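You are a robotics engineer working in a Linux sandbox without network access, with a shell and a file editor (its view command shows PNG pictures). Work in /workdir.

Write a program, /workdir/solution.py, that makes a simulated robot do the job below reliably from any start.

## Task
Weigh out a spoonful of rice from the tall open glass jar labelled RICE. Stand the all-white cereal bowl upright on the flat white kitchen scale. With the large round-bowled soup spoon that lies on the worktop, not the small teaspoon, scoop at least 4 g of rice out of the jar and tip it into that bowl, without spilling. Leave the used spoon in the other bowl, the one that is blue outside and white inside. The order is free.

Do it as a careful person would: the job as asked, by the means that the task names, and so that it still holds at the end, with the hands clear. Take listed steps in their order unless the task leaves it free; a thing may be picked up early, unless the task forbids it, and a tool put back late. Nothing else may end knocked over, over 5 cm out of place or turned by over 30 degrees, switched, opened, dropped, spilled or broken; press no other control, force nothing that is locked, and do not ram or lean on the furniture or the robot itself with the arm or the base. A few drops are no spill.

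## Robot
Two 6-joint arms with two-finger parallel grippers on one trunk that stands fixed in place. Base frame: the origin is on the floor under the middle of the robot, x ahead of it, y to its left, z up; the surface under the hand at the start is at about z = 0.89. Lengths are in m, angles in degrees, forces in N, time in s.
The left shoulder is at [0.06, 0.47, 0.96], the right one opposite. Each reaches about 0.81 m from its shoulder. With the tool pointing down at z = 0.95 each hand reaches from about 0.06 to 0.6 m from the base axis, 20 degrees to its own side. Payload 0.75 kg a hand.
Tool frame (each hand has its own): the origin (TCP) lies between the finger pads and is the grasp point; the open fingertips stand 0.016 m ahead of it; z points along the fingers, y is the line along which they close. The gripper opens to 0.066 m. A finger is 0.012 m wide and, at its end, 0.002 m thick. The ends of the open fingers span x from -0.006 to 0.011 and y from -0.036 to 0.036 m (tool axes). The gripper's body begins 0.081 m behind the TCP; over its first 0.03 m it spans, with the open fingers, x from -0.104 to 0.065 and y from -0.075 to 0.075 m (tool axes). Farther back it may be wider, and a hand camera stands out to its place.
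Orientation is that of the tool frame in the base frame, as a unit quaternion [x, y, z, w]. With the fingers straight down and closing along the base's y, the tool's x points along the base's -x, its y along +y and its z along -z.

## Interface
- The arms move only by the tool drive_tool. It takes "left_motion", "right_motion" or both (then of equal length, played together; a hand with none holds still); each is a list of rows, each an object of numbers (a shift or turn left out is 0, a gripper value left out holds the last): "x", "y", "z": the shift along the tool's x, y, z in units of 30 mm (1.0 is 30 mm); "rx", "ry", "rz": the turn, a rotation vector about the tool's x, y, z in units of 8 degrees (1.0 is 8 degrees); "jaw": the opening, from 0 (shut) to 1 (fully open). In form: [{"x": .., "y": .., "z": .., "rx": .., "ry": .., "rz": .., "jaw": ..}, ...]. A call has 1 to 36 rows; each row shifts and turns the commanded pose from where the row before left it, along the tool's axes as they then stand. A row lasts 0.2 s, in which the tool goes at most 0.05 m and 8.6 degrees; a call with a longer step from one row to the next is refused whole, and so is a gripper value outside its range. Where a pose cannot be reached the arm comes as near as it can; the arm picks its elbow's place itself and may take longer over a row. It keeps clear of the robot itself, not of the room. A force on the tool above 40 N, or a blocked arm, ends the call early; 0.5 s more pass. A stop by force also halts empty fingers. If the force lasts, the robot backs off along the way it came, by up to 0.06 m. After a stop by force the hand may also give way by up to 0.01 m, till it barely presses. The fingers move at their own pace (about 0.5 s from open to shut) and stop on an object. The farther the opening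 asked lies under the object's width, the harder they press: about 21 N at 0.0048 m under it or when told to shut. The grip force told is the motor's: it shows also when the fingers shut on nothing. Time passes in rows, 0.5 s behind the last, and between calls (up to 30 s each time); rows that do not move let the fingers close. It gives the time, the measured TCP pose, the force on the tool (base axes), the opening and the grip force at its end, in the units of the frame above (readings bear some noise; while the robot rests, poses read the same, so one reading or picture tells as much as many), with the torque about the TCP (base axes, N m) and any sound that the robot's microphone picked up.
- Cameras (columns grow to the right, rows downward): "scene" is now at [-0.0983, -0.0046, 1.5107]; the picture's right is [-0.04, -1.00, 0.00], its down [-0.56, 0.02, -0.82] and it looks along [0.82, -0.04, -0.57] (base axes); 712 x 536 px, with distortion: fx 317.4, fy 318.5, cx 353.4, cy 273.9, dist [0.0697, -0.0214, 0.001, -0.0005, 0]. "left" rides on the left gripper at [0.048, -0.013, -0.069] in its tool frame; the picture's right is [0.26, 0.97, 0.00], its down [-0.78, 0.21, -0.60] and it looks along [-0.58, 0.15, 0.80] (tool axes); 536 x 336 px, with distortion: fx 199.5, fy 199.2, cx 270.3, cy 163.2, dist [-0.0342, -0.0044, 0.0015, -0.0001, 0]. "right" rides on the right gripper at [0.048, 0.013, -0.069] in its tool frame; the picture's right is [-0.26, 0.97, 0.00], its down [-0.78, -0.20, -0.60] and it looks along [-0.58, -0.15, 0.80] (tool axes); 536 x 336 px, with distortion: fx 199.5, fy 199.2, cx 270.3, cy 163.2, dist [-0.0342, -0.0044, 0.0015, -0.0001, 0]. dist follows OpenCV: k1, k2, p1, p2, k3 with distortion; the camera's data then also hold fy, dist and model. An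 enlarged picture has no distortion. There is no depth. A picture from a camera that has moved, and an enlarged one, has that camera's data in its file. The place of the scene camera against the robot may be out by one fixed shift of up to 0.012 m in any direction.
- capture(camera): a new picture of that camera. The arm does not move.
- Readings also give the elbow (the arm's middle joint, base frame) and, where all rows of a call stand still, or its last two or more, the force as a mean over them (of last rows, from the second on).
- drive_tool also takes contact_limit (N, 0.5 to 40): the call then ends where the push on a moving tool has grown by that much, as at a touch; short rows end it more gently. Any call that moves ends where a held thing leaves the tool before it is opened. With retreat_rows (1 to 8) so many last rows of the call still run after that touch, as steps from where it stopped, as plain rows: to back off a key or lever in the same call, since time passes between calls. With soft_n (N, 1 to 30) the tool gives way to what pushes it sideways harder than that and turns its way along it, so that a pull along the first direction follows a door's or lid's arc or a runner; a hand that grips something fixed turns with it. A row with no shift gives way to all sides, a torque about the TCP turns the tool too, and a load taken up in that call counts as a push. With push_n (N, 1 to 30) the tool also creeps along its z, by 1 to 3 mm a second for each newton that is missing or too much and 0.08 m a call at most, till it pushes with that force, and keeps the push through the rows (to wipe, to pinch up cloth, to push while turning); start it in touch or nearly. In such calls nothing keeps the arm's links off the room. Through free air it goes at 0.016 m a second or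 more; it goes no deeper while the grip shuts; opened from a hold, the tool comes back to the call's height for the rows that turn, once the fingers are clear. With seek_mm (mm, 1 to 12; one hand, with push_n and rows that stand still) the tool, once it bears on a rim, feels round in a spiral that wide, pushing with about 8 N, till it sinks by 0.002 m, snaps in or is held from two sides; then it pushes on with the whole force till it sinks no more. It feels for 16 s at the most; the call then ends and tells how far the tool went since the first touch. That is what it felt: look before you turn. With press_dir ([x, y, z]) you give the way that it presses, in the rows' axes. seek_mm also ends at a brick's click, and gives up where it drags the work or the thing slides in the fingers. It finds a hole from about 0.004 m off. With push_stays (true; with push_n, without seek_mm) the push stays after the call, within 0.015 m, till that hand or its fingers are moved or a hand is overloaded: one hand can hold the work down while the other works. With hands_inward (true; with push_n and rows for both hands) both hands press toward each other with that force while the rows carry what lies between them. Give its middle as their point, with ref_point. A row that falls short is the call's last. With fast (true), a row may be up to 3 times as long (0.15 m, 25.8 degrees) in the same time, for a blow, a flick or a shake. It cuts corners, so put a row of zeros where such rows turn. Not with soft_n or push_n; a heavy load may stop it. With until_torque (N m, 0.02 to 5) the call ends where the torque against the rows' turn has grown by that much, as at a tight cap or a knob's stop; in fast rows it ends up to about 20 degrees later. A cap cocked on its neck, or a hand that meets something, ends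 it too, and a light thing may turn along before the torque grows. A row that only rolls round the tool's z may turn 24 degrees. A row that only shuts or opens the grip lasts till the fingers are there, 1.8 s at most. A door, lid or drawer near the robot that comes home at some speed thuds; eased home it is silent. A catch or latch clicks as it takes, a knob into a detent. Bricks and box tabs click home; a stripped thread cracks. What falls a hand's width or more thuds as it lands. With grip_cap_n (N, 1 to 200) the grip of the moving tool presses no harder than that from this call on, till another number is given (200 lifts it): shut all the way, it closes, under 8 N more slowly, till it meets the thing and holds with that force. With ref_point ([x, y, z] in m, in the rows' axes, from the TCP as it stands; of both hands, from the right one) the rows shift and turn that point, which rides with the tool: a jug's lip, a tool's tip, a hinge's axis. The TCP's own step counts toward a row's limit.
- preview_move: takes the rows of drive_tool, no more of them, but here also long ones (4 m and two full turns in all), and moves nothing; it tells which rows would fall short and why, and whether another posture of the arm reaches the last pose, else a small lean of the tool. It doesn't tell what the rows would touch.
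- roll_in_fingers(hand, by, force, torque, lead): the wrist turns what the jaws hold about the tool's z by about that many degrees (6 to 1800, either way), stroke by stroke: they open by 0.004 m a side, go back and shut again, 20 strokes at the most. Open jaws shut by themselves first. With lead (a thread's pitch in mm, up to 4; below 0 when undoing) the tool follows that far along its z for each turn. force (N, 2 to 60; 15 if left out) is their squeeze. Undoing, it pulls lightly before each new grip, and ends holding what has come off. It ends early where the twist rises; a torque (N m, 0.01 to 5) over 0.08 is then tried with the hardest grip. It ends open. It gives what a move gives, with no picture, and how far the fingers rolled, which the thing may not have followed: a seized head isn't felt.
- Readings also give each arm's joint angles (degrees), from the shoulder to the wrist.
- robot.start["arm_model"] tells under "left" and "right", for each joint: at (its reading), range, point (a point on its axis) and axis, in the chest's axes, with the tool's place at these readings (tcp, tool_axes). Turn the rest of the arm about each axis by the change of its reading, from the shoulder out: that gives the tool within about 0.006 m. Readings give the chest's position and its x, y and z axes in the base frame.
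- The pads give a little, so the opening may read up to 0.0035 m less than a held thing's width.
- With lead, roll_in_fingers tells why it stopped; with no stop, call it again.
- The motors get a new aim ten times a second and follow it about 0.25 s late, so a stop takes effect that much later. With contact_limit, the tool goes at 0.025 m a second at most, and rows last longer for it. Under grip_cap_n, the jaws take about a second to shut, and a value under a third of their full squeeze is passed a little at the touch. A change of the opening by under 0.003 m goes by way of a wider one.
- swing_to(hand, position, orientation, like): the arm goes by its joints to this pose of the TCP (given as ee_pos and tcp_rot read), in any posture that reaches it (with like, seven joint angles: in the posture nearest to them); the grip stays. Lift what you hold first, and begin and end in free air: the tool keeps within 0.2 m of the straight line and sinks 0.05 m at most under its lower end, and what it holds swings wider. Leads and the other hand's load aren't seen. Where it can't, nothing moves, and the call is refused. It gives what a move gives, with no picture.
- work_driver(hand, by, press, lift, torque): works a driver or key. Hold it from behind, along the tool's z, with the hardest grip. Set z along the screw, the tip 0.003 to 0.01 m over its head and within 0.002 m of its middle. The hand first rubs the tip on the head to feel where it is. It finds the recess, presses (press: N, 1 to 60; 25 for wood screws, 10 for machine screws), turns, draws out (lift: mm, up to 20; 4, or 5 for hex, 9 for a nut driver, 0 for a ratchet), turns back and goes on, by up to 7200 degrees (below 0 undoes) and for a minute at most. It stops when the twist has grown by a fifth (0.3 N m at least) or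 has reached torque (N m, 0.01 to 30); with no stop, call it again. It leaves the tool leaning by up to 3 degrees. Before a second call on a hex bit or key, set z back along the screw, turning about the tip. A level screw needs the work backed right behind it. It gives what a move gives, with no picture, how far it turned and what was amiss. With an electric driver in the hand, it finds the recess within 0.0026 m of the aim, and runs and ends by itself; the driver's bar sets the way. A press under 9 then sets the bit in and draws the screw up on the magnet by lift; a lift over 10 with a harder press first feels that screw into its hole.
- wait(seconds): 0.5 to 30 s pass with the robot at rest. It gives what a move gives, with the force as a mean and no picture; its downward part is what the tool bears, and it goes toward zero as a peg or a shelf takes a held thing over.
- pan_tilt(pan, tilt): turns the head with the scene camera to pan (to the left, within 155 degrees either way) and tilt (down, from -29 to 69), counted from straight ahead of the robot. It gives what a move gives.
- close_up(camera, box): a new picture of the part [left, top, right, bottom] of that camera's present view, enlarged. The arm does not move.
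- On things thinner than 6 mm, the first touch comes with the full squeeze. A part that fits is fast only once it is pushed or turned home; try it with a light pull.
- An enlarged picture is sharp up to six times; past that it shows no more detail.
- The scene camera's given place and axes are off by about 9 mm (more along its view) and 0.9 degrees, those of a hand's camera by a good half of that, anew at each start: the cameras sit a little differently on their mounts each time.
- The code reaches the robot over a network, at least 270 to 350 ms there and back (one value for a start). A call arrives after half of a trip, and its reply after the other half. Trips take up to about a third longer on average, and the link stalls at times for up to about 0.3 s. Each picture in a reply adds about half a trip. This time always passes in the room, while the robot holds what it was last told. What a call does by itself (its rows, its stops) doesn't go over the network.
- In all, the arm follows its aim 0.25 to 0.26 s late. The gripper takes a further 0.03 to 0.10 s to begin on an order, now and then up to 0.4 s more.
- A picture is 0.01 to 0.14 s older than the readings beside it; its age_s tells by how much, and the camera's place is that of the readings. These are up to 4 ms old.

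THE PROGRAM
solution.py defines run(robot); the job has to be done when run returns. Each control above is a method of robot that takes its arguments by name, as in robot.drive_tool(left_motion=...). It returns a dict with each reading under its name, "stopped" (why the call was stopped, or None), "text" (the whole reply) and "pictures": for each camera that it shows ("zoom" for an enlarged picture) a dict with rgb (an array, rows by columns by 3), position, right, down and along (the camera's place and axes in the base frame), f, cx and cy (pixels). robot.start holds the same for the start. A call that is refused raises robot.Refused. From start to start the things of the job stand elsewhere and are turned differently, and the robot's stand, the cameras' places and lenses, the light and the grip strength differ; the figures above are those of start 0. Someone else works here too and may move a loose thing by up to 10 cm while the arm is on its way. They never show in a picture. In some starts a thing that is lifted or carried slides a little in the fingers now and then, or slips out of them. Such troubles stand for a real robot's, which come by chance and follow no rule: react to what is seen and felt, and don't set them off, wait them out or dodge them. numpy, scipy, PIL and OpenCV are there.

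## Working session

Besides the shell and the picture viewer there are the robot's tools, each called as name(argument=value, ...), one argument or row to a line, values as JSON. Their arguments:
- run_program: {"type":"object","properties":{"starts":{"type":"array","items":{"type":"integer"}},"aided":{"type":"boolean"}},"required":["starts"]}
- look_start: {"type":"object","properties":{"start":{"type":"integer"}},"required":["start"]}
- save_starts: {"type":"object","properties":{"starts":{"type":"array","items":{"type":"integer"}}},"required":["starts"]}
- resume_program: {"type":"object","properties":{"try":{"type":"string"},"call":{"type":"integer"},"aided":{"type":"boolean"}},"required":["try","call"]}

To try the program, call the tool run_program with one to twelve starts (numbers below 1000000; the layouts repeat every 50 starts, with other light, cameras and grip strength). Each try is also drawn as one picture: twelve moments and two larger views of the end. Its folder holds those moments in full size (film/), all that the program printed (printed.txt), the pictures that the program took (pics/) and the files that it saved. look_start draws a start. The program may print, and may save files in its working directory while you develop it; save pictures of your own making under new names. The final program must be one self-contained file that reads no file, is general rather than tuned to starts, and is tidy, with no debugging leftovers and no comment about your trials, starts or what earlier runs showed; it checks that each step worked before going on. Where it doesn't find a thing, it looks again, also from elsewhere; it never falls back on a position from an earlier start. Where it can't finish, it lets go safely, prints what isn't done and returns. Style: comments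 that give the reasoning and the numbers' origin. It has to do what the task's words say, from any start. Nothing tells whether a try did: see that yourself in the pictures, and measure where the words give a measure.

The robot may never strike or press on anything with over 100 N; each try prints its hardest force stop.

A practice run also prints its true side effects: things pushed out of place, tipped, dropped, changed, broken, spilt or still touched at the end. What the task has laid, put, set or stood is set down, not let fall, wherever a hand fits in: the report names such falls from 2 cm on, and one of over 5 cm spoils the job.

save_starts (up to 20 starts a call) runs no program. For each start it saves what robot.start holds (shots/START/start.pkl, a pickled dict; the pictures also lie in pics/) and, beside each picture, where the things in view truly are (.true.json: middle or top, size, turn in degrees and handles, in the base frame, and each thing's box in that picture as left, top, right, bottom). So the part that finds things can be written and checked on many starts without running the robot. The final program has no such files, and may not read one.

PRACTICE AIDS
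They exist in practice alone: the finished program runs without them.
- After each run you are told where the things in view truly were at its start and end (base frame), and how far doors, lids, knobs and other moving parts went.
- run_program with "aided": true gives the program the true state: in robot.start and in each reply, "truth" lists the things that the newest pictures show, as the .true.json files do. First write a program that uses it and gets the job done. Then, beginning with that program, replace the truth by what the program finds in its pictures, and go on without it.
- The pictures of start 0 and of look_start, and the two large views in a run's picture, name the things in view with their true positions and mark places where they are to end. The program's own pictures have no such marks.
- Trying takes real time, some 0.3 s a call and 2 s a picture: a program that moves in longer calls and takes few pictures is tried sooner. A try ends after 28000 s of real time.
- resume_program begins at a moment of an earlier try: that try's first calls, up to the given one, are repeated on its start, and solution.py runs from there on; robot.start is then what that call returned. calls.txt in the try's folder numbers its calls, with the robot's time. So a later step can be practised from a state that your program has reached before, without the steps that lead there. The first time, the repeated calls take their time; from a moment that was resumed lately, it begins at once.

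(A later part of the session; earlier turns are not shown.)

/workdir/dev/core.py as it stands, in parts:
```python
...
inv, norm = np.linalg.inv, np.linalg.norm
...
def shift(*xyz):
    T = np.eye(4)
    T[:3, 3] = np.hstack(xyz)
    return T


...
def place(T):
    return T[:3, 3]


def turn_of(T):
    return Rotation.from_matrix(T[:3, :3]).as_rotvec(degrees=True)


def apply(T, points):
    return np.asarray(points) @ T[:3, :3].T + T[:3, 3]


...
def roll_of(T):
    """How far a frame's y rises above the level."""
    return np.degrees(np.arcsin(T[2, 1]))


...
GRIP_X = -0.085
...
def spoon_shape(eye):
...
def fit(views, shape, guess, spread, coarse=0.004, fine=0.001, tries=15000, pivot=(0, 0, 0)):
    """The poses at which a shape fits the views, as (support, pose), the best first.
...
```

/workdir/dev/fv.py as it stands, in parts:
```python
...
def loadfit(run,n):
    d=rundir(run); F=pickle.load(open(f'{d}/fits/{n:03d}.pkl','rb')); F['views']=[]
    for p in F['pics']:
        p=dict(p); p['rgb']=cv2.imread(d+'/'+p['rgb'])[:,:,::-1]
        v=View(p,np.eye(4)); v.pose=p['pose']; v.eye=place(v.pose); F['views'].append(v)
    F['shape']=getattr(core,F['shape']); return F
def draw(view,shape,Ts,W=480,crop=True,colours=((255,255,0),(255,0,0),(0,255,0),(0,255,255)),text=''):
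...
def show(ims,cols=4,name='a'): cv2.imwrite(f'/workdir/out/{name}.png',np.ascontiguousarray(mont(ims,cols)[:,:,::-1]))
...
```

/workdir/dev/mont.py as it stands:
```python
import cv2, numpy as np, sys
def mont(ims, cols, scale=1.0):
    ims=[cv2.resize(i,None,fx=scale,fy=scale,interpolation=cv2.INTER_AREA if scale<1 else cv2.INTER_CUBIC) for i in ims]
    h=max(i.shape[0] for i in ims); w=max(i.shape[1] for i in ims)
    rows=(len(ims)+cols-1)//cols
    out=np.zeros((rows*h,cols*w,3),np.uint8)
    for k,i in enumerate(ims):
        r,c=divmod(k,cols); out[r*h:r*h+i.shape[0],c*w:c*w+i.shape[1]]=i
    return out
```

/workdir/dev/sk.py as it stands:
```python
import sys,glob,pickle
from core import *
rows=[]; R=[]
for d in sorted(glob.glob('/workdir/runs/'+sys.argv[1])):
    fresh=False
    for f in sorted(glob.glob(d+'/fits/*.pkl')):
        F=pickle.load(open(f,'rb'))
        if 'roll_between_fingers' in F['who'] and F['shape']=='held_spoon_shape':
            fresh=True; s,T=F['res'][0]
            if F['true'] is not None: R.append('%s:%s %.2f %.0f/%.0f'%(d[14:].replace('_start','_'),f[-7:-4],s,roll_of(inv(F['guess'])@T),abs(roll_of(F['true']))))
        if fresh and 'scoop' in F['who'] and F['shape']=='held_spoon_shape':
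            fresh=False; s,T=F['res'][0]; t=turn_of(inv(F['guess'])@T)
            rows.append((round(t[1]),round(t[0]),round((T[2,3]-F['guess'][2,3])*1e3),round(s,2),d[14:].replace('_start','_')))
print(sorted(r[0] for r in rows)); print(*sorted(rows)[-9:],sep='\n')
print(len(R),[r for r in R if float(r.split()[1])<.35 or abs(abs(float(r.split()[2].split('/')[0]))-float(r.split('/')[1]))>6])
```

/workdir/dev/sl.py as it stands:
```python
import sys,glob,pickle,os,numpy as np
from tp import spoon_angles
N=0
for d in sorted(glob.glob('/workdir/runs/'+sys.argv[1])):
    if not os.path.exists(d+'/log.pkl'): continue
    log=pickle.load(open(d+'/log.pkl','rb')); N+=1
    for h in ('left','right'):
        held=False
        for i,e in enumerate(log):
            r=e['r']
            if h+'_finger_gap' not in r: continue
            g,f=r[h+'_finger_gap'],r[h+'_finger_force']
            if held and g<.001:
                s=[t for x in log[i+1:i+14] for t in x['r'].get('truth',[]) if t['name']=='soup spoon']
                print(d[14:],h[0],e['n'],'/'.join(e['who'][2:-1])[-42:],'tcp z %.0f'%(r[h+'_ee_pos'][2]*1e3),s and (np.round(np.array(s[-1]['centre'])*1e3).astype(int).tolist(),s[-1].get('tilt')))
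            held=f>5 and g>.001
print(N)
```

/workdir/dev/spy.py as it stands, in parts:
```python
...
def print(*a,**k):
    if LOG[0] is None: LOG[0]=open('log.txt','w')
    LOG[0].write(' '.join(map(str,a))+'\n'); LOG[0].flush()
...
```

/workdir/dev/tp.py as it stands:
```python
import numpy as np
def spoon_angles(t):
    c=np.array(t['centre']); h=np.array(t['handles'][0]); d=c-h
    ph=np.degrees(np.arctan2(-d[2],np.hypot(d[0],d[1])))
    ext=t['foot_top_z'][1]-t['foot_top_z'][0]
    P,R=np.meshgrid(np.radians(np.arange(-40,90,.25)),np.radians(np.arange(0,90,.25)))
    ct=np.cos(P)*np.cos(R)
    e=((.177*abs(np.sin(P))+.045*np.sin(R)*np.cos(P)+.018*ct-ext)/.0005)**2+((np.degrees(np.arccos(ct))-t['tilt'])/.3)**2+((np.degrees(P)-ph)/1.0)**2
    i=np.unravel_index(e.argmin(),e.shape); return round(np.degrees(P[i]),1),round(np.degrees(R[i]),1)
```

run_program(
  starts=[431,432,434,435,436,437,438,440,442,443,444,472],
  aided=true,
)

```text
start 431: the program ran to its end; ended at 211 s after 122 calls; force stops 0; side effects: none; picture: runs/048_start431/film.png
truly, at the start (base frame, m): cereal bowl middle [0.395, -0.429, 0.921], turned -147.0 degrees; kitchen scale pan top [0.378, -0.02, 0.908], turned -90.0 degrees; soup spoon middle [0.387, 0.371, 0.899], turned -38.0 degrees; rice jar middle [0.346, 0.181, 0.969], turned -148.0 degrees; cereal bowl middle [0.576, 0.198, 0.921], turned 103.0 degrees; kitchen scale tare button middle [0.274, -0.075, 0.909], slid to -0.0 (shut 0.0, open 0.002); kitchen scale middle [0.36, -0.02, 0.899], turned -90.0 degrees
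truly, at the end (base frame, m): cereal bowl middle [0.377, -0.009, 0.939], turned -98.0 degrees; kitchen scale pan top [0.378, -0.02, 0.908], turned -90.0 degrees; soup spoon middle [0.53, 0.228, 0.946], turned -34.0 degrees; rice jar middle [0.346, 0.181, 0.969], turned -148.0 degrees; cereal bowl middle [0.576, 0.198, 0.921], turned 103.0 degrees; over-door hook middle [0.277, -0.778, 0.826], turned -90.0 degrees; mug middle [0.61, 0.602, 0.937], turned -90.0 degrees; tea towel loop middle [0.272, -0.778, 0.797], turned -90.0 degrees; teaspoon middle [0.52, 0.85, 0.897], turned -90.0 degrees
truly, parts that move: kitchen scale tare button slides from 0 (shut) to 2 (open) mm: -0 at the start, -0 to -0 on the way, -0 at the end; cutlery drawer slides from 0 (shut) to 420 (open) mm: 0 at the start, 0 to 0 on the way, 0 at the end; cloth drawer slides from 0 (shut) to 420 (open) mm: 0 at the start, 0 to 0 on the way, 0 at the end
grams 254
grams 261

start 432: the program ran to its end; ended at 211 s after 129 calls; force stops 0; side effects: none; picture: runs/048_start432/film.png
truly, at the start (base frame, m): cereal bowl middle [0.54, -0.287, 0.921], turned 144.0 degrees; kitchen scale pan top [0.378, -0.07, 0.908], turned -90.0 degrees; soup spoon middle [0.361, 0.25, 0.899], turned -7.0 degrees; rice jar middle [0.355, 0.096, 0.969], turned 22.0 degrees; cereal bowl middle [0.559, 0.207, 0.921], turned 178.0 degrees; kitchen scale middle [0.36, -0.07, 0.899], turned -90.0 degrees; kitchen scale tare button middle [0.274, -0.125, 0.909], slid to -0.0 (shut 0.0, open 0.002); over-door hook middle [0.277, -0.828, 0.826], turned -90.0 degrees
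truly, at the end (base frame, m): cereal bowl middle [0.384, -0.075, 0.939], turned 168.0 degrees; kitchen scale pan top [0.378, -0.07, 0.908], turned -90.0 degrees; soup spoon middle [0.513, 0.232, 0.945], turned -30.0 degrees; rice jar middle [0.355, 0.096, 0.969], turned 22.0 degrees; cereal bowl middle [0.559, 0.207, 0.921], turned 178.0 degrees; teaspoon middle [0.52, 0.8, 0.897], turned -90.0 degrees; over-door hook middle [0.277, -0.828, 0.826], turned -90.0 degrees; mug middle [0.61, 0.552, 0.937], turned -90.0 degrees
truly, parts that move: kitchen scale tare button slides from 0 (shut) to 2 (open) mm: -0 at the start, -0 to -0 on the way, -0 at the end; sesame mill head turns from 0 (shut) to 360 (open) degrees: -0 at the start, -0 to -0 on the way, -0 at the end; cutlery drawer slides from 0 (shut) to 420 (open) mm: 0 at the start, 0 to 0 on the way, 0 at the end
Looking again: the white bowl isn't where it was seen.
grams 254
grams 262

start 434: the program ran to its end; ended at 192 s after 111 calls; force stops 0; side effects: none; picture: runs/048_start434/film.png
truly, at the start (base frame, m): cereal bowl middle [0.467, -0.327, 0.921], turned -126.0 degrees; kitchen scale pan top [0.378, -0.12, 0.908], turned -90.0 degrees; soup spoon middle [0.41, 0.282, 0.899], turned -87.0 degrees; rice jar middle [0.363, 0.111, 0.969], turned 90.0 degrees; cereal bowl middle [0.567, 0.14, 0.921], turned 156.0 degrees; kitchen scale tare button middle [0.274, -0.175, 0.909], slid to -0.0 (shut 0.0, open 0.002); kitchen scale middle [0.36, -0.12, 0.899], turned -90.0 degrees
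truly, at the end (base frame, m): cereal bowl middle [0.383, -0.125, 0.939], turned -103.0 degrees; kitchen scale pan top [0.378, -0.12, 0.908], turned -90.0 degrees; soup spoon middle [0.525, 0.169, 0.945], turned -33.0 degrees; rice jar middle [0.363, 0.111, 0.969], turned 90.0 degrees; cereal bowl middle [0.567, 0.14, 0.921], turned 156.0 degrees; teaspoon middle [0.52, 0.75, 0.897], turned -90.0 degrees; mug middle [0.61, 0.502, 0.937], turned -90.0 degrees; kettle switch middle [0.614, 0.712, 0.928], turned to 0.0 degrees (shut 0.0, open 14.0)
truly, parts that move: kitchen scale tare button slides from 0 (shut) to 2 (open) mm: -0 at the start, -0 to -0 on the way, -0 at the end; kettle switch turns from 0 (shut) to 14 (open) degrees: 0 at the start, 0 to 0 on the way, 0 at the end; cutlery drawer slides from 0 (shut) to 420 (open) mm: 0 at the start, 0 to 0 on the way, 0 at the end; cloth drawer slides from 0 (shut) to 420 (open) mm: 0 at the start, 0 to 0 on the way, 0 at the end
grams 254
grams 261

start 435: the program ran to its end; ended at 242 s after 150 calls; force stops 0; side effects: none; picture: runs/048_start435/film.png
truly, at the start (base frame, m): cereal bowl middle [0.519, -0.312, 0.921], turned -108.0 degrees; kitchen scale pan top [0.428, -0.07, 0.908], turned -90.0 degrees; soup spoon middle [0.455, 0.295, 0.899], turned -143.0 degrees; rice jar middle [0.392, 0.124, 0.969], turned 112.0 degrees; cereal bowl middle [0.643, 0.171, 0.921], turned -100.0 degrees; kitchen scale tare button middle [0.324, -0.125, 0.909], slid to -0.0 (shut 0.0, open 0.002); kitchen scale middle [0.41, -0.07, 0.899], turned -90.0 degrees
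truly, at the end (base frame, m): cereal bowl middle [0.43, -0.064, 0.939], turned -78.0 degrees; kitchen scale pan top [0.428, -0.07, 0.908], turned -90.0 degrees; soup spoon middle [0.599, 0.197, 0.945], turned -24.0 degrees; rice jar middle [0.392, 0.124, 0.969], turned 112.0 degrees; cereal bowl middle [0.643, 0.171, 0.921], turned -100.0 degrees; over-door hook middle [0.327, -0.828, 0.826], turned -90.0 degrees
truly, parts that move: kitchen scale tare button slides from 0 (shut) to 2 (open) mm: -0 at the start, -0 to -0 on the way, -0 at the end; cutlery drawer slides from 0 (shut) to 420 (open) mm: 0 at the start, 0 to 0 on the way, 0 at the end; cloth drawer slides from 0 (shut) to 420 (open) mm: 0 at the start, 0 to 0 on the way, 0 at the end
grams 254
Looking again: the spoon isn't where it was seen.
grams 254
grams 262

start 436: the program ran to its end; ended at 297 s after 186 calls; force stops 0; side effects: none; picture: runs/048_start436/film.png
truly, at the start (base frame, m): cereal bowl middle [0.505, -0.243, 0.921], turned 99.0 degrees; kitchen scale pan top [0.378, -0.02, 0.908], turned -90.0 degrees; soup spoon middle [0.459, 0.318, 0.899], turned -76.0 degrees; rice jar middle [0.352, 0.14, 0.969], turned 5.0 degrees; cereal bowl middle [0.593, 0.204, 0.921], turned -165.0 degrees; kitchen scale tare button middle [0.274, -0.075, 0.909], slid to -0.0 (shut 0.0, open 0.002); kitchen scale middle [0.36, -0.02, 0.899], turned -90.0 degrees
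truly, at the end (base frame, m): cereal bowl middle [0.378, -0.02, 0.939], turned 128.0 degrees; kitchen scale pan top [0.378, -0.02, 0.908], turned -90.0 degrees; soup spoon middle [0.548, 0.227, 0.945], turned -24.0 degrees; rice jar middle [0.352, 0.14, 0.969], turned 5.0 degrees; cereal bowl middle [0.593, 0.204, 0.921], turned -165.0 degrees; over-door hook middle [0.277, -0.778, 0.826], turned -90.0 degrees; mug middle [0.61, 0.602, 0.937], turned -90.0 degrees; tea towel loop middle [0.272, -0.778, 0.797], turned -90.0 degrees; teaspoon middle [0.52, 0.85, 0.897], turned -90.0 degrees
truly, parts that move: kitchen scale tare button slides from 0 (shut) to 2 (open) mm: -0 at the start, -0 to -0 on the way, -0 at the end; cutlery drawer slides from 0 (shut) to 420 (open) mm: 0 at the start, 0 to 0 on the way, 0 at the end; cloth drawer slides from 0 (shut) to 420 (open) mm: 0 at the start, 0 to 0 on the way, 0 at the end
Looking again: the white bowl isn't where it was seen.
grams 254
Looking again: the left hand lost its hold.
grams 254
grams 261

start 437: the program ran to its end; ended at 355 s after 217 calls; force stops 0; side effects: none; picture: runs/048_start437/film.png
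truly, at the start (base frame, m): cereal bowl middle [0.399, -0.402, 0.921], turned 48.0 degrees; kitchen scale pan top [0.378, -0.07, 0.908], turned -90.0 degrees; soup spoon middle [0.462, 0.281, 0.899], turned -173.0 degrees; rice jar middle [0.362, 0.092, 0.969], turned -151.0 degrees; cereal bowl middle [0.566, 0.147, 0.921], turned 167.0 degrees; kitchen scale tare button middle [0.274, -0.125, 0.909], slid to -0.0 (shut 0.0, open 0.002); kitchen scale middle [0.36, -0.07, 0.899], turned -90.0 degrees; mug middle [0.61, 0.552, 0.937], turned -90.0 degrees; wooden spatula middle [0.745, -0.195, 1.285], turned -38.0 degrees
truly, at the end (base frame, m): cereal bowl middle [0.382, -0.065, 0.939], turned 89.0 degrees; kitchen scale pan top [0.378, -0.07, 0.908], turned -90.0 degrees; soup spoon middle [0.524, 0.173, 0.944], turned -31.0 degrees; rice jar middle [0.362, 0.092, 0.969], turned -151.0 degrees; cereal bowl middle [0.566, 0.147, 0.921], turned 167.0 degrees; teaspoon middle [0.52, 0.8, 0.897], turned -90.0 degrees; over-door hook middle [0.277, -0.828, 0.826], turned -90.0 degrees; mug middle [0.61, 0.552, 0.937], turned -90.0 degrees
truly, parts that move: kitchen scale tare button slides from 0 (shut) to 2 (open) mm: -0 at the start, -0 to -0 on the way, -0 at the end; cutlery drawer slides from 0 (shut) to 420 (open) mm: 0 at the start, 0 to 0 on the way, 0 at the end; cloth drawer slides from 0 (shut) to 420 (open) mm: 0 at the start, 0 to 0 on the way, 0 at the end
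grams 254
Looking again: the left hand missed its grip.
grams 254
Looking again: the left hand missed its grip.
grams 254
grams 263

start 438: the program ran to its end; ended at 196 s after 112 calls; force stops 0; side effects: none; picture: runs/048_start438/film.png
truly, at the start (base frame, m): cereal bowl middle [0.429, -0.384, 0.921], turned 47.0 degrees; kitchen scale pan top [0.428, -0.07, 0.908], turned -90.0 degrees; soup spoon middle [0.405, 0.266, 0.899], turned -2.0 degrees; rice jar middle [0.4, 0.101, 0.969], turned -154.0 degrees; cereal bowl middle [0.598, 0.133, 0.921], turned 166.0 degrees; kitchen scale tare button middle [0.324, -0.125, 0.909], slid to -0.0 (shut 0.0, open 0.002); kitchen scale middle [0.41, -0.07, 0.899], turned -90.0 degrees
truly, at the end (base frame, m): cereal bowl middle [0.425, -0.062, 0.939], turned 82.0 degrees; kitchen scale pan top [0.428, -0.07, 0.908], turned -90.0 degrees; soup spoon middle [0.564, 0.173, 0.945], turned -49.0 degrees; rice jar middle [0.4, 0.101, 0.969], turned -153.0 degrees; cereal bowl middle [0.598, 0.133, 0.921], turned 166.0 degrees; over-door hook middle [0.327, -0.828, 0.826], turned -90.0 degrees
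truly, parts that move: kitchen scale tare button slides from 0 (shut) to 2 (open) mm: -0 at the start, -0 to -0 on the way, -0 at the end; cutlery drawer slides from 0 (shut) to 420 (open) mm: 0 at the start, 0 to 0 on the way, 0 at the end
grams 254
grams 262

start 440: the program ran to its end; ended at 259 s after 159 calls; force stops 0; side effects: none; picture: runs/048_start440/film.png
truly, at the start (base frame, m): cereal bowl middle [0.461, -0.293, 0.921], turned -28.0 degrees; kitchen scale pan top [0.428, -0.07, 0.908], turned -90.0 degrees; soup spoon middle [0.452, 0.328, 0.899], turned -124.0 degrees; rice jar middle [0.367, 0.16, 0.969], turned 46.0 degrees; cereal bowl middle [0.612, 0.196, 0.921], turned -98.0 degrees; kitchen scale tare button middle [0.324, -0.125, 0.909], slid to -0.0 (shut 0.0, open 0.002); kitchen scale middle [0.41, -0.07, 0.899], turned -90.0 degrees
truly, at the end (base frame, m): cereal bowl middle [0.429, -0.067, 0.939], turned 12.0 degrees; kitchen scale pan top [0.428, -0.07, 0.908], turned -90.0 degrees; soup spoon middle [0.569, 0.218, 0.944], turned -28.0 degrees; rice jar middle [0.367, 0.16, 0.969], turned 46.0 degrees; cereal bowl middle [0.612, 0.196, 0.921], turned -98.0 degrees; over-door hook middle [0.327, -0.828, 0.826], turned -90.0 degrees
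truly, parts that move: kitchen scale tare button slides from 0 (shut) to 2 (open) mm: -0 at the start, -0 to -0 on the way, -0 at the end; cutlery drawer slides from 0 (shut) to 420 (open) mm: 0 at the start, 0 to 0 on the way, 0 at the end; cloth drawer slides from 0 (shut) to 420 (open) mm: 0 at the start, 0 to 0 on the way, 0 at the end
Looking again: the white bowl isn't where it was seen.
Looking again: the white bowl is no longer where it was.
grams 254
grams 262

start 442: the program ran to its end; ended at 360 s after 217 calls; force stops 0; side effects: none; picture: runs/048_start442/film.png
truly, at the start (base frame, m): cereal bowl middle [0.449, -0.316, 0.921], turned 70.0 degrees; kitchen scale pan top [0.378, -0.02, 0.908], turned -90.0 degrees; soup spoon middle [0.374, 0.319, 0.899], turned 94.0 degrees; rice jar middle [0.332, 0.157, 0.969], turned -68.0 degrees; cereal bowl middle [0.568, 0.262, 0.921], turned 123.0 degrees; kitchen scale tare button middle [0.274, -0.075, 0.909], slid to -0.0 (shut 0.0, open 0.002); kitchen scale middle [0.36, -0.02, 0.899], turned -90.0 degrees
truly, at the end (base frame, m): cereal bowl middle [0.391, -0.021, 0.939], turned 103.0 degrees; soup spoon middle [0.519, 0.274, 0.945], turned -19.0 degrees; rice jar middle [0.332, 0.157, 0.969], turned -68.0 degrees; cereal bowl middle [0.568, 0.262, 0.921], turned 123.0 degrees; over-door hook middle [0.277, -0.778, 0.826], turned -90.0 degrees; mug middle [0.61, 0.602, 0.937], turned -90.0 degrees; tea towel loop middle [0.272, -0.778, 0.797], turned -90.0 degrees; teaspoon middle [0.52, 0.85, 0.897], turned -90.0 degrees
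truly, parts that move: kitchen scale tare button slides from 0 (shut) to 2 (open) mm: -0 at the start, -0 to -0 on the way, -0 at the end; cutlery drawer slides from 0 (shut) to 420 (open) mm: 0 at the start, 0 to 0 on the way, 0 at the end; cloth drawer slides from 0 (shut) to 420 (open) mm: 0 at the start, 0 to 0 on the way, 0 at the end
grams 254
Looking again: the spoon is no longer where it was.
grams 254
Looking again: the left hand missed its grip.
grams 254
grams 261

start 443: the program ran to its end; ended at 383 s after 224 calls; force stops 0; side effects: none; picture: runs/048_start443/film.png
truly, at the start (base frame, m): cereal bowl middle [0.492, -0.298, 0.921], turned -92.0 degrees; kitchen scale pan top [0.428, -0.07, 0.908], turned -90.0 degrees; soup spoon middle [0.417, 0.293, 0.899], turned -112.0 degrees; rice jar middle [0.371, 0.116, 0.969], turned 64.0 degrees; cereal bowl middle [0.579, 0.203, 0.921], turned 23.0 degrees; kitchen scale tare button middle [0.324, -0.125, 0.909], slid to -0.0 (shut 0.0, open 0.002); kitchen scale middle [0.41, -0.07, 0.899], turned -90.0 degrees
truly, at the end (base frame, m): cereal bowl middle [0.434, -0.065, 0.939], turned -63.0 degrees; kitchen scale pan top [0.428, -0.07, 0.908], turned -90.0 degrees; soup spoon middle [0.533, 0.227, 0.946], turned -27.0 degrees; rice jar middle [0.371, 0.116, 0.969], turned 64.0 degrees; cereal bowl middle [0.579, 0.203, 0.921], turned 23.0 degrees; over-door hook middle [0.327, -0.828, 0.826], turned -90.0 degrees
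truly, parts that move: kitchen scale tare button slides from 0 (shut) to 2 (open) mm: -0 at the start, -0 to -0 on the way, -0 at the end; cutlery drawer slides from 0 (shut) to 420 (open) mm: 0 at the start, 0 to 0 on the way, 0 at the end; cloth drawer slides from 0 (shut) to 420 (open) mm: 0 at the start, 0 to 0 on the way, 0 at the end
Looking again: the white bowl isn't where it was seen.
grams 254
Looking again: the spoon lies askew in the fingers.
grams 254
Looking again: a move is out of the left arm's reach.
grams 254
grams 262

start 444: the program ran to its end; ended at 341 s after 201 calls; force stops 0; side effects: none; picture: runs/048_start444/film.png
truly, at the start (base frame, m): cereal bowl middle [0.525, -0.255, 0.921], turned 116.0 degrees; kitchen scale pan top [0.478, -0.02, 0.908], turned -90.0 degrees; soup spoon middle [0.487, 0.326, 0.899], turned -95.0 degrees; rice jar middle [0.387, 0.193, 0.969], turned 102.0 degrees; cereal bowl middle [0.61, 0.22, 0.921], turned -90.0 degrees; kitchen scale tare button middle [0.374, -0.075, 0.909], slid to -0.0 (shut 0.0, open 0.002); kitchen scale middle [0.46, -0.02, 0.899], turned -90.0 degrees; over-door hook middle [0.377, -0.778, 0.826], turned -90.0 degrees; tea towel loop middle [0.372, -0.778, 0.797], turned -90.0 degrees
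truly, at the end (base frame, m): cereal bowl middle [0.49, -0.017, 0.939], turned 136.0 degrees; kitchen scale pan top [0.478, -0.02, 0.908], turned -90.0 degrees; soup spoon middle [0.563, 0.236, 0.945], turned -20.0 degrees; rice jar middle [0.387, 0.193, 0.969], turned 102.0 degrees; cereal bowl middle [0.61, 0.22, 0.921], turned -90.0 degrees; over-door hook middle [0.377, -0.778, 0.826], turned -90.0 degrees; tea towel loop middle [0.372, -0.778, 0.797], turned -90.0 degrees
truly, parts that move: kitchen scale tare button slides from 0 (shut) to 2 (open) mm: -0 at the start, -0 to -0 on the way, -0 at the end; cutlery drawer slides from 0 (shut) to 420 (open) mm: 0 at the start, 0 to 0 on the way, 0 at the end; cloth drawer slides from 0 (shut) to 420 (open) mm: 0 at the start, 0 to 0 on the way, 0 at the end
grams 254
Looking again: the left hand missed its grip.
grams 254
grams 262

start 472: the program ran to its end; ended at 237 s after 148 calls; force stops 0; side effects: none; picture: runs/048_start472/film.png
truly, at the start (base frame, m): cereal bowl middle [0.368, -0.268, 0.921], turned 89.0 degrees; kitchen scale pan top [0.378, -0.02, 0.908], turned -90.0 degrees; soup spoon middle [0.397, 0.338, 0.899], turned -76.0 degrees; rice jar middle [0.335, 0.165, 0.969], turned -112.0 degrees; cereal bowl middle [0.562, 0.22, 0.921], turned 158.0 degrees; kitchen scale tare button middle [0.274, -0.075, 0.909], slid to -0.0 (shut 0.0, open 0.002); kitchen scale middle [0.36, -0.02, 0.899], turned -90.0 degrees
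truly, at the end (base frame, m): cereal bowl middle [0.39, -0.017, 0.939], turned 118.0 degrees; soup spoon middle [0.517, 0.243, 0.945], turned -24.0 degrees; rice jar middle [0.335, 0.165, 0.969], turned -112.0 degrees; cereal bowl middle [0.562, 0.22, 0.921], turned 158.0 degrees; over-door hook middle [0.277, -0.778, 0.826], turned -90.0 degrees; mug middle [0.61, 0.602, 0.937], turned -90.0 degrees; tea towel loop middle [0.272, -0.778, 0.797], turned -90.0 degrees; teaspoon middle [0.52, 0.85, 0.897], turned -90.0 degrees
truly, parts that move: kitchen scale tare button slides from 0 (shut) to 2 (open) mm: -0 at the start, -0 to -0 on the way, -0 at the end; cutlery drawer slides from 0 (shut) to 420 (open) mm: 0 at the start, 0 to 0 on the way, 0 at the end; cloth drawer slides from 0 (shut) to 420 (open) mm: 0 at the start, 0 to 0 on the way, 0 at the end
Looking again: the white bowl isn't where it was seen.
Looking again: the white bowl is no longer where it was.
grams 254
grams 259
```

```bash
cd /workdir/dev; python3 sk.py '048*'; python3 sl.py '048*'
```

```text
[-3, -2, -1, -1, -1, 0, 0, 0, 0, 1, 2, 2, 4]
(-1, -1, 3, 0.85, '048_442')
(0, -6, -5, 0.83, '048_443')
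(0, -6, -1, 0.8, '048_437')
(0, 0, -5, 0.8, '048_431')
(0, 1, -10, 0.86, '048_440')
(1, 5, -5, 0.85, '048_434')
(2, -3, -7, 0.83, '048_472')
(2, 1, -7, 0.86, '048_436')
(4, 0, -14, 0.86, '048_444')
15 ['048_436:055 0.52 -7/0', '048_443:035 0.48 15/0', '048_472:045 0.53 -14/0']
048_start436 l 82 take_spoon/glide tcp z 961 ([458, 323, 899], 0)
12
```

```bash
cd /workdir/dev; cat > /tmp/v.py <<'E'
from fv import *
ims=[]
for r,n in [('048_start436',55),('048_start443',35),('048_start472',45)]:
    F=loadfit(r,n); print([(round(s,2),round(roll_of(inv(F['guess'])@T))) for s,T in F['res']])
    ims.append(draw(F['views'][0],F['shape'],[F['res'][0][1]],520,crop=False,text=r))
show(ims,3)
E
PYTHONPATH=. python3 /tmp/v.py; for s in 437 442 444; do echo == $s; grep -B7 "missed its grip" /workdir/runs/048_start$s/log.txt | cut -c1-210 | sed 's/carry_on\///'; done
```

```text
== 437
  [53] t=78 take_spoon/turn_spoon/pinch_spoon/reach/glide/drive left [462.8 276.8 917.7] q[  26.   21.   88.    0.   70. -151.] F[ 3.7 -2.3  7. ] gap 39.9  
  [54] t=80 take_spoon/turn_spoon/pinch_spoon/reach/glide/drive left [467.  283.9 917. ] q[  25.   22.   88.   -1.   71. -152.] F[-17.2   7.5  -3. ] gap 39.9  
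  [55] t=81 take_spoon/turn_spoon/pinch_spoon/reach/glide/drive left [464.  275.7 917.9] q[  25.   22.   88.    1.   71. -152.] F[-11.    5.8  -3.2] gap 39.9  
  [56] t=84 take_spoon/turn_spoon/pinch_spoon/close_on_handle/press_down/drive left [468.9 272.4 906.7] q[  26.   22.   89.    1.   67. -152.] F[ 6.6 -2.6 17.5] gap 40.1  
  [57] t=86 take_spoon/turn_spoon/pinch_spoon/close_on_handle/press_down/drive left [468.8 272.4 906.7] q[  26.   22.   89.    1.   67. -152.] F[ 1.9 -0.1  8.5] gap 39.8  
  [58] t=87 take_spoon/turn_spoon/pinch_spoon/close_on_handle/drive left [466.2 273.3 906.7] q[  26.   22.   89.    1.   68. -152.] F[-10.8   4.5  -3.2] gap 39.8  
  [59] t=89 take_spoon/turn_spoon/pinch_spoon/close_on_handle/grip/set_jaw/drive left [466.2 273.4 907.7] q[  26.   22.   89.    1.   68. -152.] F[-3.4  2.4  0.8] gap 0.1  
>> Looking again: the left hand missed its grip.
--
F48 take_spoon/pinch_spoon spoon_shape ['left'] sup 0.51 0.49 0.49 0.33 at [419.9 190.7 895.1] moved [-15.7  -8.1  -8.4] err [-6.1 -7.4 -8.4] rot [ 0.4 -0.8 -4.4] 0.2s
  [117] t=183 take_spoon/pinch_spoon/glide/drive left [389.6 276.9 937.4] q[  11.   -1.  129.   62.   45. -104.] F[16.9 -0.7 -2.6] gap 39.2  
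  [118] t=185 take_spoon/pinch_spoon/reach/glide/drive left [390.4 276.1 921.7] q[  11.    1.  131.   67.   43. -110.] F[ 2.2 -0.7  6.5] gap 39.2  
  [119] t=188 take_spoon/pinch_spoon/close_on_handle/press_down/drive left [392.5 276.6 901.9] q[  11.    4.  132.   72.   42. -116.] F[ 0.6  1.3 10.8] gap 39.2  
  [120] t=191 take_spoon/pinch_spoon/close_on_handle/press_down/drive left [392.5 276.6 901.8] q[  11.    4.  132.   72.   42. -117.] F[ 1.   0.6 10.5] gap 39.1  
  [121] t=192 take_spoon/pinch_spoon/close_on_handle/drive left [391.5 277.3 902.2] q[  11.    4.  132.   71.   42. -116.] F[ 2.4 -3.5 -1.8] gap 39.9  
  [122] t=194 take_spoon/pinch_spoon/close_on_handle/grip/set_jaw/drive left [391.2 279.5 901.5] q[  11.    4.  132.   70.   42. -115.] F[2.  0.  1.5] gap 1.6  
>> Looking again: the left hand missed its grip.
== 442
F48 take_spoon/pinch_spoon spoon_shape ['left'] sup 0.53 0.40 0.39 0.37 at [453.1 353.2 906.9] moved [ 2.3 -8.1  3.4] err [12.2  1.1  2.6] rot [ 0.6 -1.2 -3. ] 0.3s
  [110] t=176 take_spoon/pinch_spoon/glide/drive left [361.7 355.3 937.5] q[ 35. -19. 148. -67.  25.  89.] F[-0.7 -0.8  6.2] gap 39.8  
  [111] t=178 take_spoon/pinch_spoon/reach/glide/drive left [361.4 355.5 918.8] q[ 35. -16. 150. -79.  24. 102.] F[-0.2 -1.9  4.9] gap 39.8  
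  [112] t=180 take_spoon/pinch_spoon/close_on_handle/press_down/drive left [361.4 355.  911.3] q[ 35. -14. 151. -86.  23. 108.] F[-0.3  5.   5.3] gap 39.8  
  [113] t=183 take_spoon/pinch_spoon/close_on_handle/press_down/drive left [362.  354.9 911.4] q[ 35. -14. 151. -86.  23. 110.] F[-6.   3.7 13. ] gap 40.2  
  [114] t=184 take_spoon/pinch_spoon/close_on_handle/drive left [361.2 355.  911. ] q[ 35. -14. 150. -83.  23. 105.] F[ 5.8  0.1 -1.9] gap 40.0  
  [115] t=186 take_spoon/pinch_spoon/close_on_handle/grip/set_jaw/drive left [360.5 356.7 910.6] q[ 35. -14. 150. -81.  23. 104.] F[ 3.  -3.7 -0.1] gap 1.8  
>> Looking again: the left hand missed its grip.
== 444
  [75] t=120 take_spoon/square_grip/release/set_jaw/drive left [503.9 355.  907.7] q[  -4.   29.   91.   48.   76. -119.] F[0.7 0.2 0.9] gap 39.5  
F31 take_spoon/square_grip/roll_between_fingers held_spoon_shape ['left'] sup 0.44 0.43 0.43 0.38 at [491.1 258.5 903.6] moved [-3.6 -5.9  3.6] err [ 6.3 -2.4 -0.6] rot [ 1.1 -2.  -2.3] 0.4s
  [78] t=124 take_spoon/square_grip/set_jaw/drive left [504.1 355.  907.7] q[  -4.   29.   91.   48.   76. -119.] F[7.  0.7 1.7] gap 16.4  
  [79] t=126 take_spoon/square_grip/glide/drive left [498.6 355.8 909.6] q[  -5.   23.  102.   56.   64. -136.] F[19.3  1.3  0.5] gap 15.9  
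  [80] t=129 take_spoon/square_grip/close_on_handle/press_down/drive left [498.6 355.9 909.6] q[  -5.   22.  103.   57.   64. -138.] F[0.3 1.7 9. ] gap 16.5  
  [81] t=130 take_spoon/square_grip/close_on_handle/drive left [498.4 356.  909.6] q[  -5.   22.  103.   57.   64. -138.] F[ 4.7 -1.5  3. ] gap 16.4  
  [82] t=132 take_spoon/square_grip/close_on_handle/grip/set_jaw/drive left [497.3 356.7 908.8] q[  -5.   22.  103.   56.   64. -137.] F[4.8 1.7 3.5] gap 1.8  
>> Looking again: the left hand missed its grip.Traceback (most recent call last):
  File "/tmp/v.py", line 1, in <module>
    from fv import *
  File "/workdir/dev/fv.py", line 2, in <module>
    import sys,glob,pickle,core
  File "/workdir/dev/core.py", line 18, in <module>
    import cv2
ModuleNotFoundError: No module named 'cv2'
```

View /workdir/out/a.png

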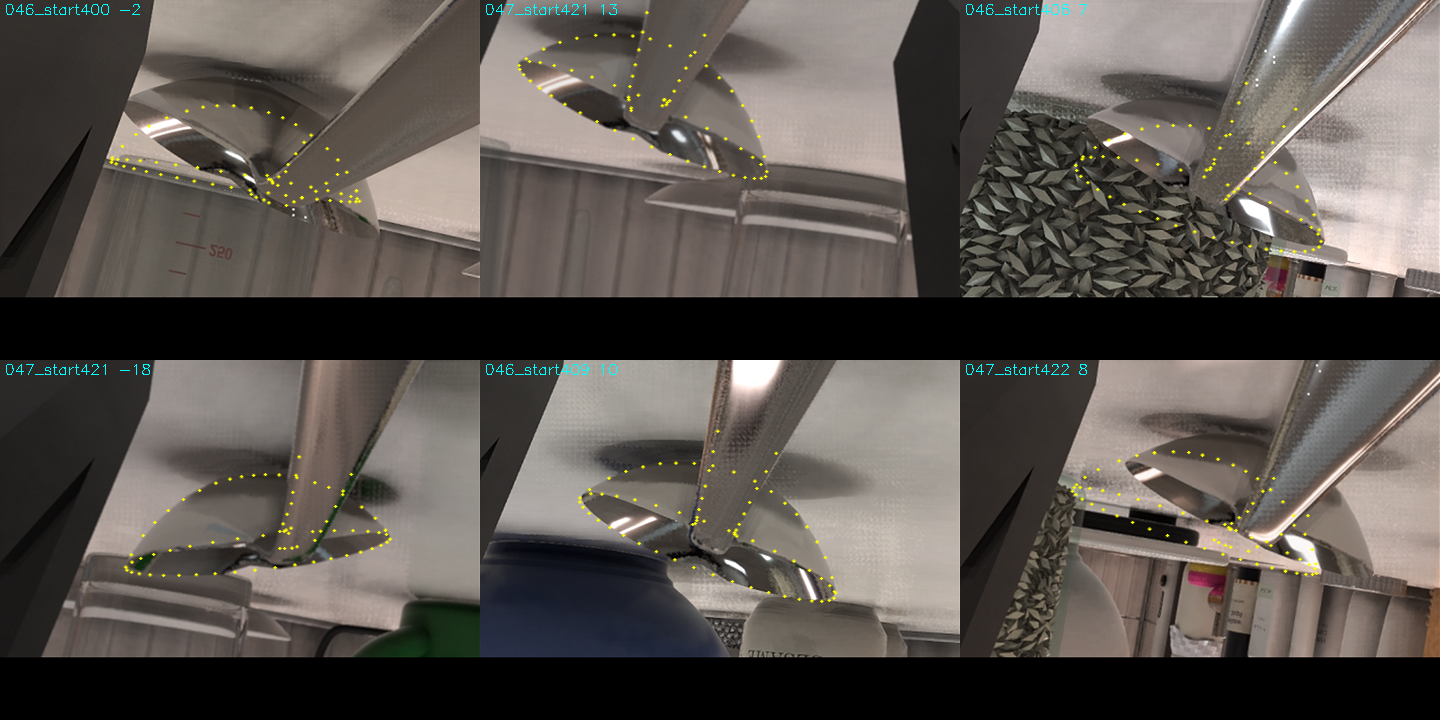

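```bash
cd /workdir/dev; sed -i "s/('048_start472',45)\]/('048_start472',45),('048_start444',31)]/; s/520/700/; s/show(ims,3)/show(ims,2)/" /tmp/v.py; cp /tmp/v.py v_.py; python3 v_.py
```

```text
[(0.52, -7), (0.51, -1), (0.5, -6), (0.5, -9), (0.49, -6), (0.49, -9), (0.43, -6), (0.42, -7)]
[(0.48, 15), (0.47, 6), (0.47, 5), (0.47, 5), (0.47, 5), (0.47, 5), (0.46, 4), (0.37, -21)]
[(0.53, -14), (0.53, -14), (0.53, -14), (0.52, -14), (0.52, -14), (0.49, -3), (0.49, -12), (0.48, -13)]
[(0.44, 17), (0.43, 14), (0.43, 13), (0.38, 10), (0.38, -10), (0.38, 15), (0.36, -9), (0.36, -10)]
```

View /workdir/out/a.png

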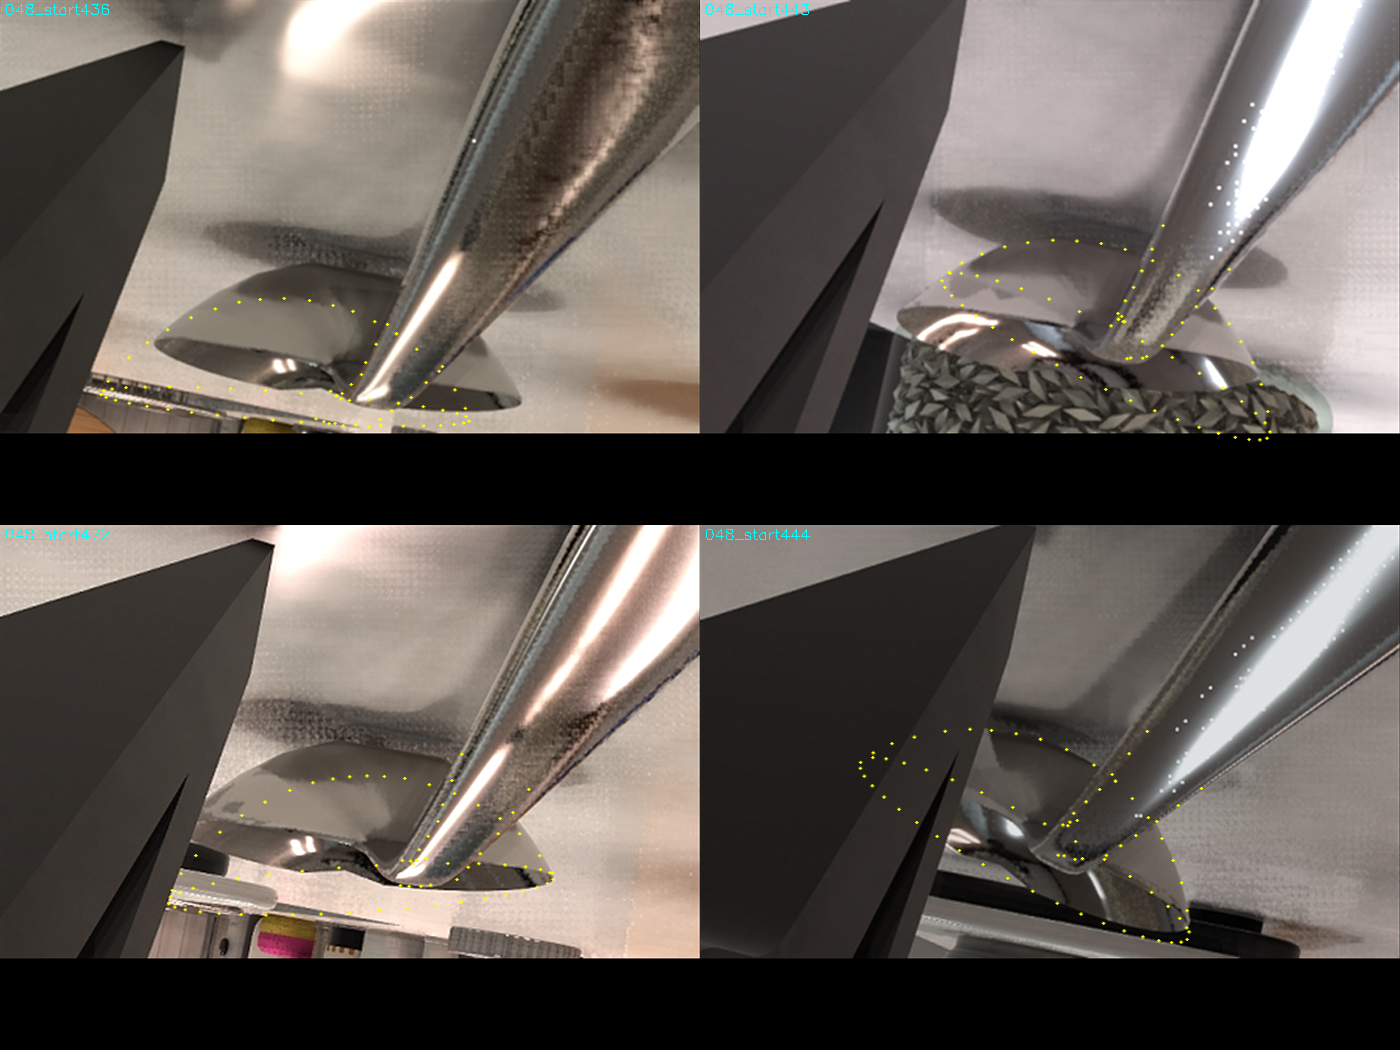

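```bash
cd /workdir/dev; cat > v_.py <<'E'
from fv import *
np.set_printoptions(precision=0,suppress=True,linewidth=200)
ims=[]; tips=shift(GRIP_X,0,-0.004)
def dish(eye):
    e=spoon_shape(eye); return e[e[:,0]>-0.0245]
for r,n in [('048_start436',55),('048_start443',35),('048_start472',45)]:
    F=loadfit(r,n); g=F['guess']
    for shape in (held_spoon_shape,dish):
        res=fit(F['views'],shape,g,(0.025,0.015,0.015,6,8,7),coarse=0.001,fine=0.0004,tries=500000,pivot=place(tips))
        for s,T in res[:3]:
            D=inv(g@tips)@T@tips; print(r,round(s,2),place(D)*1000,turn_of(D),place(inv(g)@T)*1000)
        ims.append(draw(F['views'][0],shape,[res[0][1]],480,crop=False,text=r))
show(ims,2)
E
python3 v_.py
```

```text
048_start436 0.52 [11.  2. 10.] [-6. -3. -6.] [11. -6. 14.]
048_start436 0.52 [11.  1. 10.] [-6. -3. -5.] [11. -6. 14.]
048_start436 0.52 [12.  2. 10.] [-6. -3. -6.] [12. -6. 14.]
048_start436 0.51 [24. -9. 15.] [-6.  2.  2.] [24. -6. 12.]
048_start436 0.5 [23. -3. 15.] [-6.  2. -3.] [23. -6. 12.]
048_start436 0.5 [23. -4. 15.] [-6.  2. -2.] [23. -6. 12.]
048_start443 0.49 [25. 11.  9.] [-1.  6. -3.] [25.  7.  0.]
048_start443 0.47 [1. 5. 1.] [ 5. -4.  1.] [0. 6. 7.]
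048_start443 0.47 [0. 5. 1.] [ 5. -4.  1.] [-0.  5.  7.]
048_start443 0.6 [ 2. 15. 11.] [-2.  6. -4.] [2. 8. 2.]
048_start443 0.59 [ 2.  3. 12.] [-1.  6.  3.] [2. 8. 3.]
048_start443 0.58 [25.  3.  9.] [-1.  6.  2.] [25.  7.  0.]
048_start472 0.49 [ 4. -2.  4.] [-4.  0.  2.] [4. 2. 3.]
048_start472 0.48 [-2.  3.  6.] [-5.  1. -2.] [-2.  0.  4.]
048_start472 0.45 [5. 4. 1.] [-4. -4. -2.] [4. 2. 8.]
048_start472 0.52 [11.  5.  1.] [-4. -1. -2.] [11.  3.  3.]
048_start472 0.51 [4. 5. 3.] [-4. -0. -3.] [4. 1. 3.]
048_start472 0.49 [24.  3. 11.] [-3.  5.  4.] [24.  9.  3.]
```

View /workdir/out/a.png

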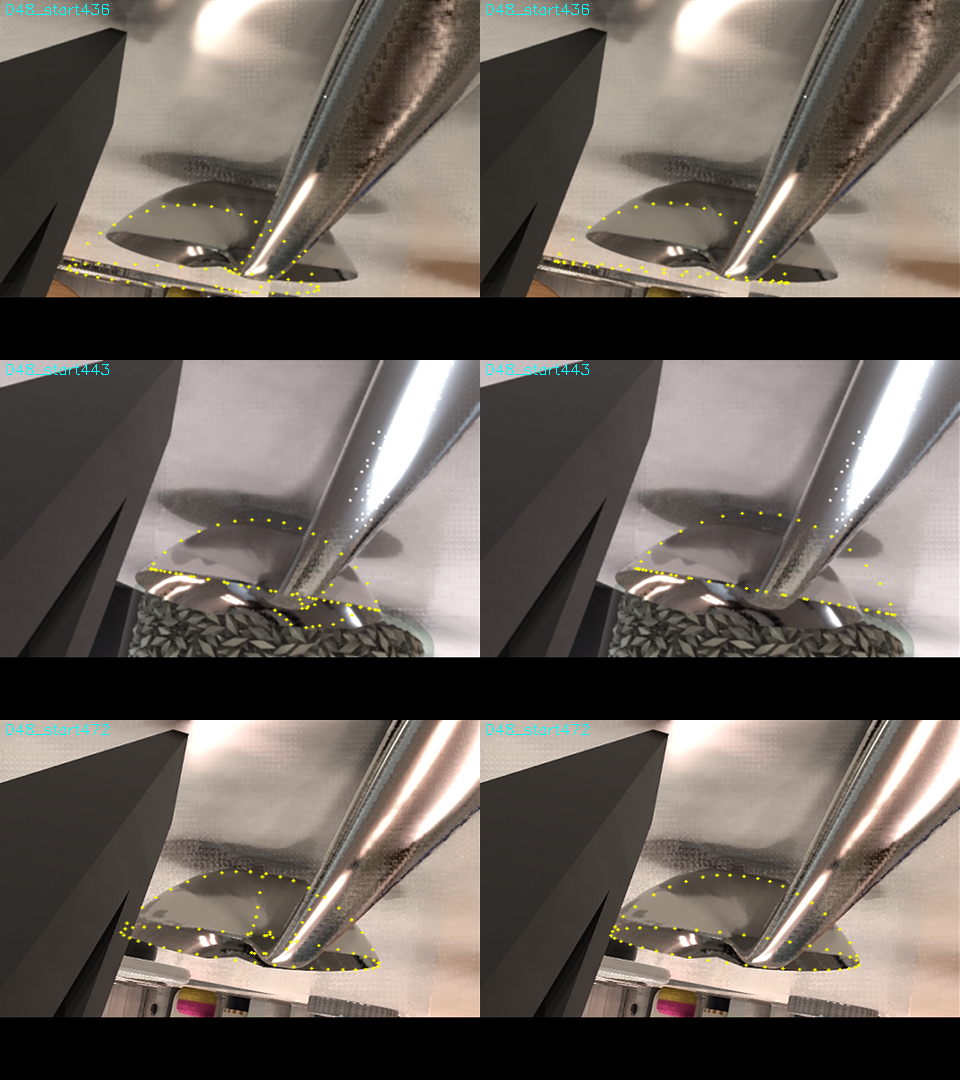

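```bash
cd /workdir/dev; cat > v_.py <<'E'
from fv import *
np.set_printoptions(precision=0,suppress=True,linewidth=200)
ims=[]; tips=shift(GRIP_X,0,-0.004)
def dish(eye):
    e=spoon_shape(eye); return e[e[:,0]>-0.0245]
for r,n,d in [('048_start436',55,(0.008,0,0.008)),('048_start443',35,(0,0.006,0.005))]:
    F=loadfit(r,n); g=F['guess']; v=F['views'][0]; print(v.f,v.rgb.shape,apply(inv(g),v.eye)*1000)
    res=fit(F['views'],dish,g@shift(d),(0.015,0.004,0.003,5,3,1),coarse=0.001,fine=0.0004,tries=100000)
    for s,T in res[:3]:
        D=inv(g@tips)@T@tips; print(r,round(s,2),place(D)*1000,turn_of(D),place(inv(g)@T)*1000)
    ims.append(draw(v,held_spoon_shape,[res[0][1]],700,text=r))
    v.rgb=np.uint8(np.dstack([norm(v.edges,axis=2)*200]*3)); ims.append(draw(v,held_spoon_shape,[res[0][1]],700,text=r,colours=((255,0,0),)))
show(ims,2)
E
python3 v_.py
```

```text
1133.5 (332, 536, 3) [-174.  -14.   22.]
048_start436 0.57 [ 7. -1.  6.] [-2. -2.  0.] [ 7. -1.  9.]
048_start436 0.57 [ 8. -1.  6.] [-2. -2.  0.] [ 7. -0.  9.]
048_start436 0.54 [8. 0. 5.] [-2. -3. -1.] [ 7. -1.  9.]
1152.1 (332, 536, 3) [-174.  -12.   22.]
048_start443 0.45 [-7. 10.  9.] [ 2.  3. -1.] [-7.  8.  5.]
048_start443 0.45 [-5.  8.  9.] [1. 3. 0.] [-5.  8.  5.]
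048_start443 0.44 [-8.  9. 10.] [ 2.  3. -1.] [-8.  8.  5.]
```

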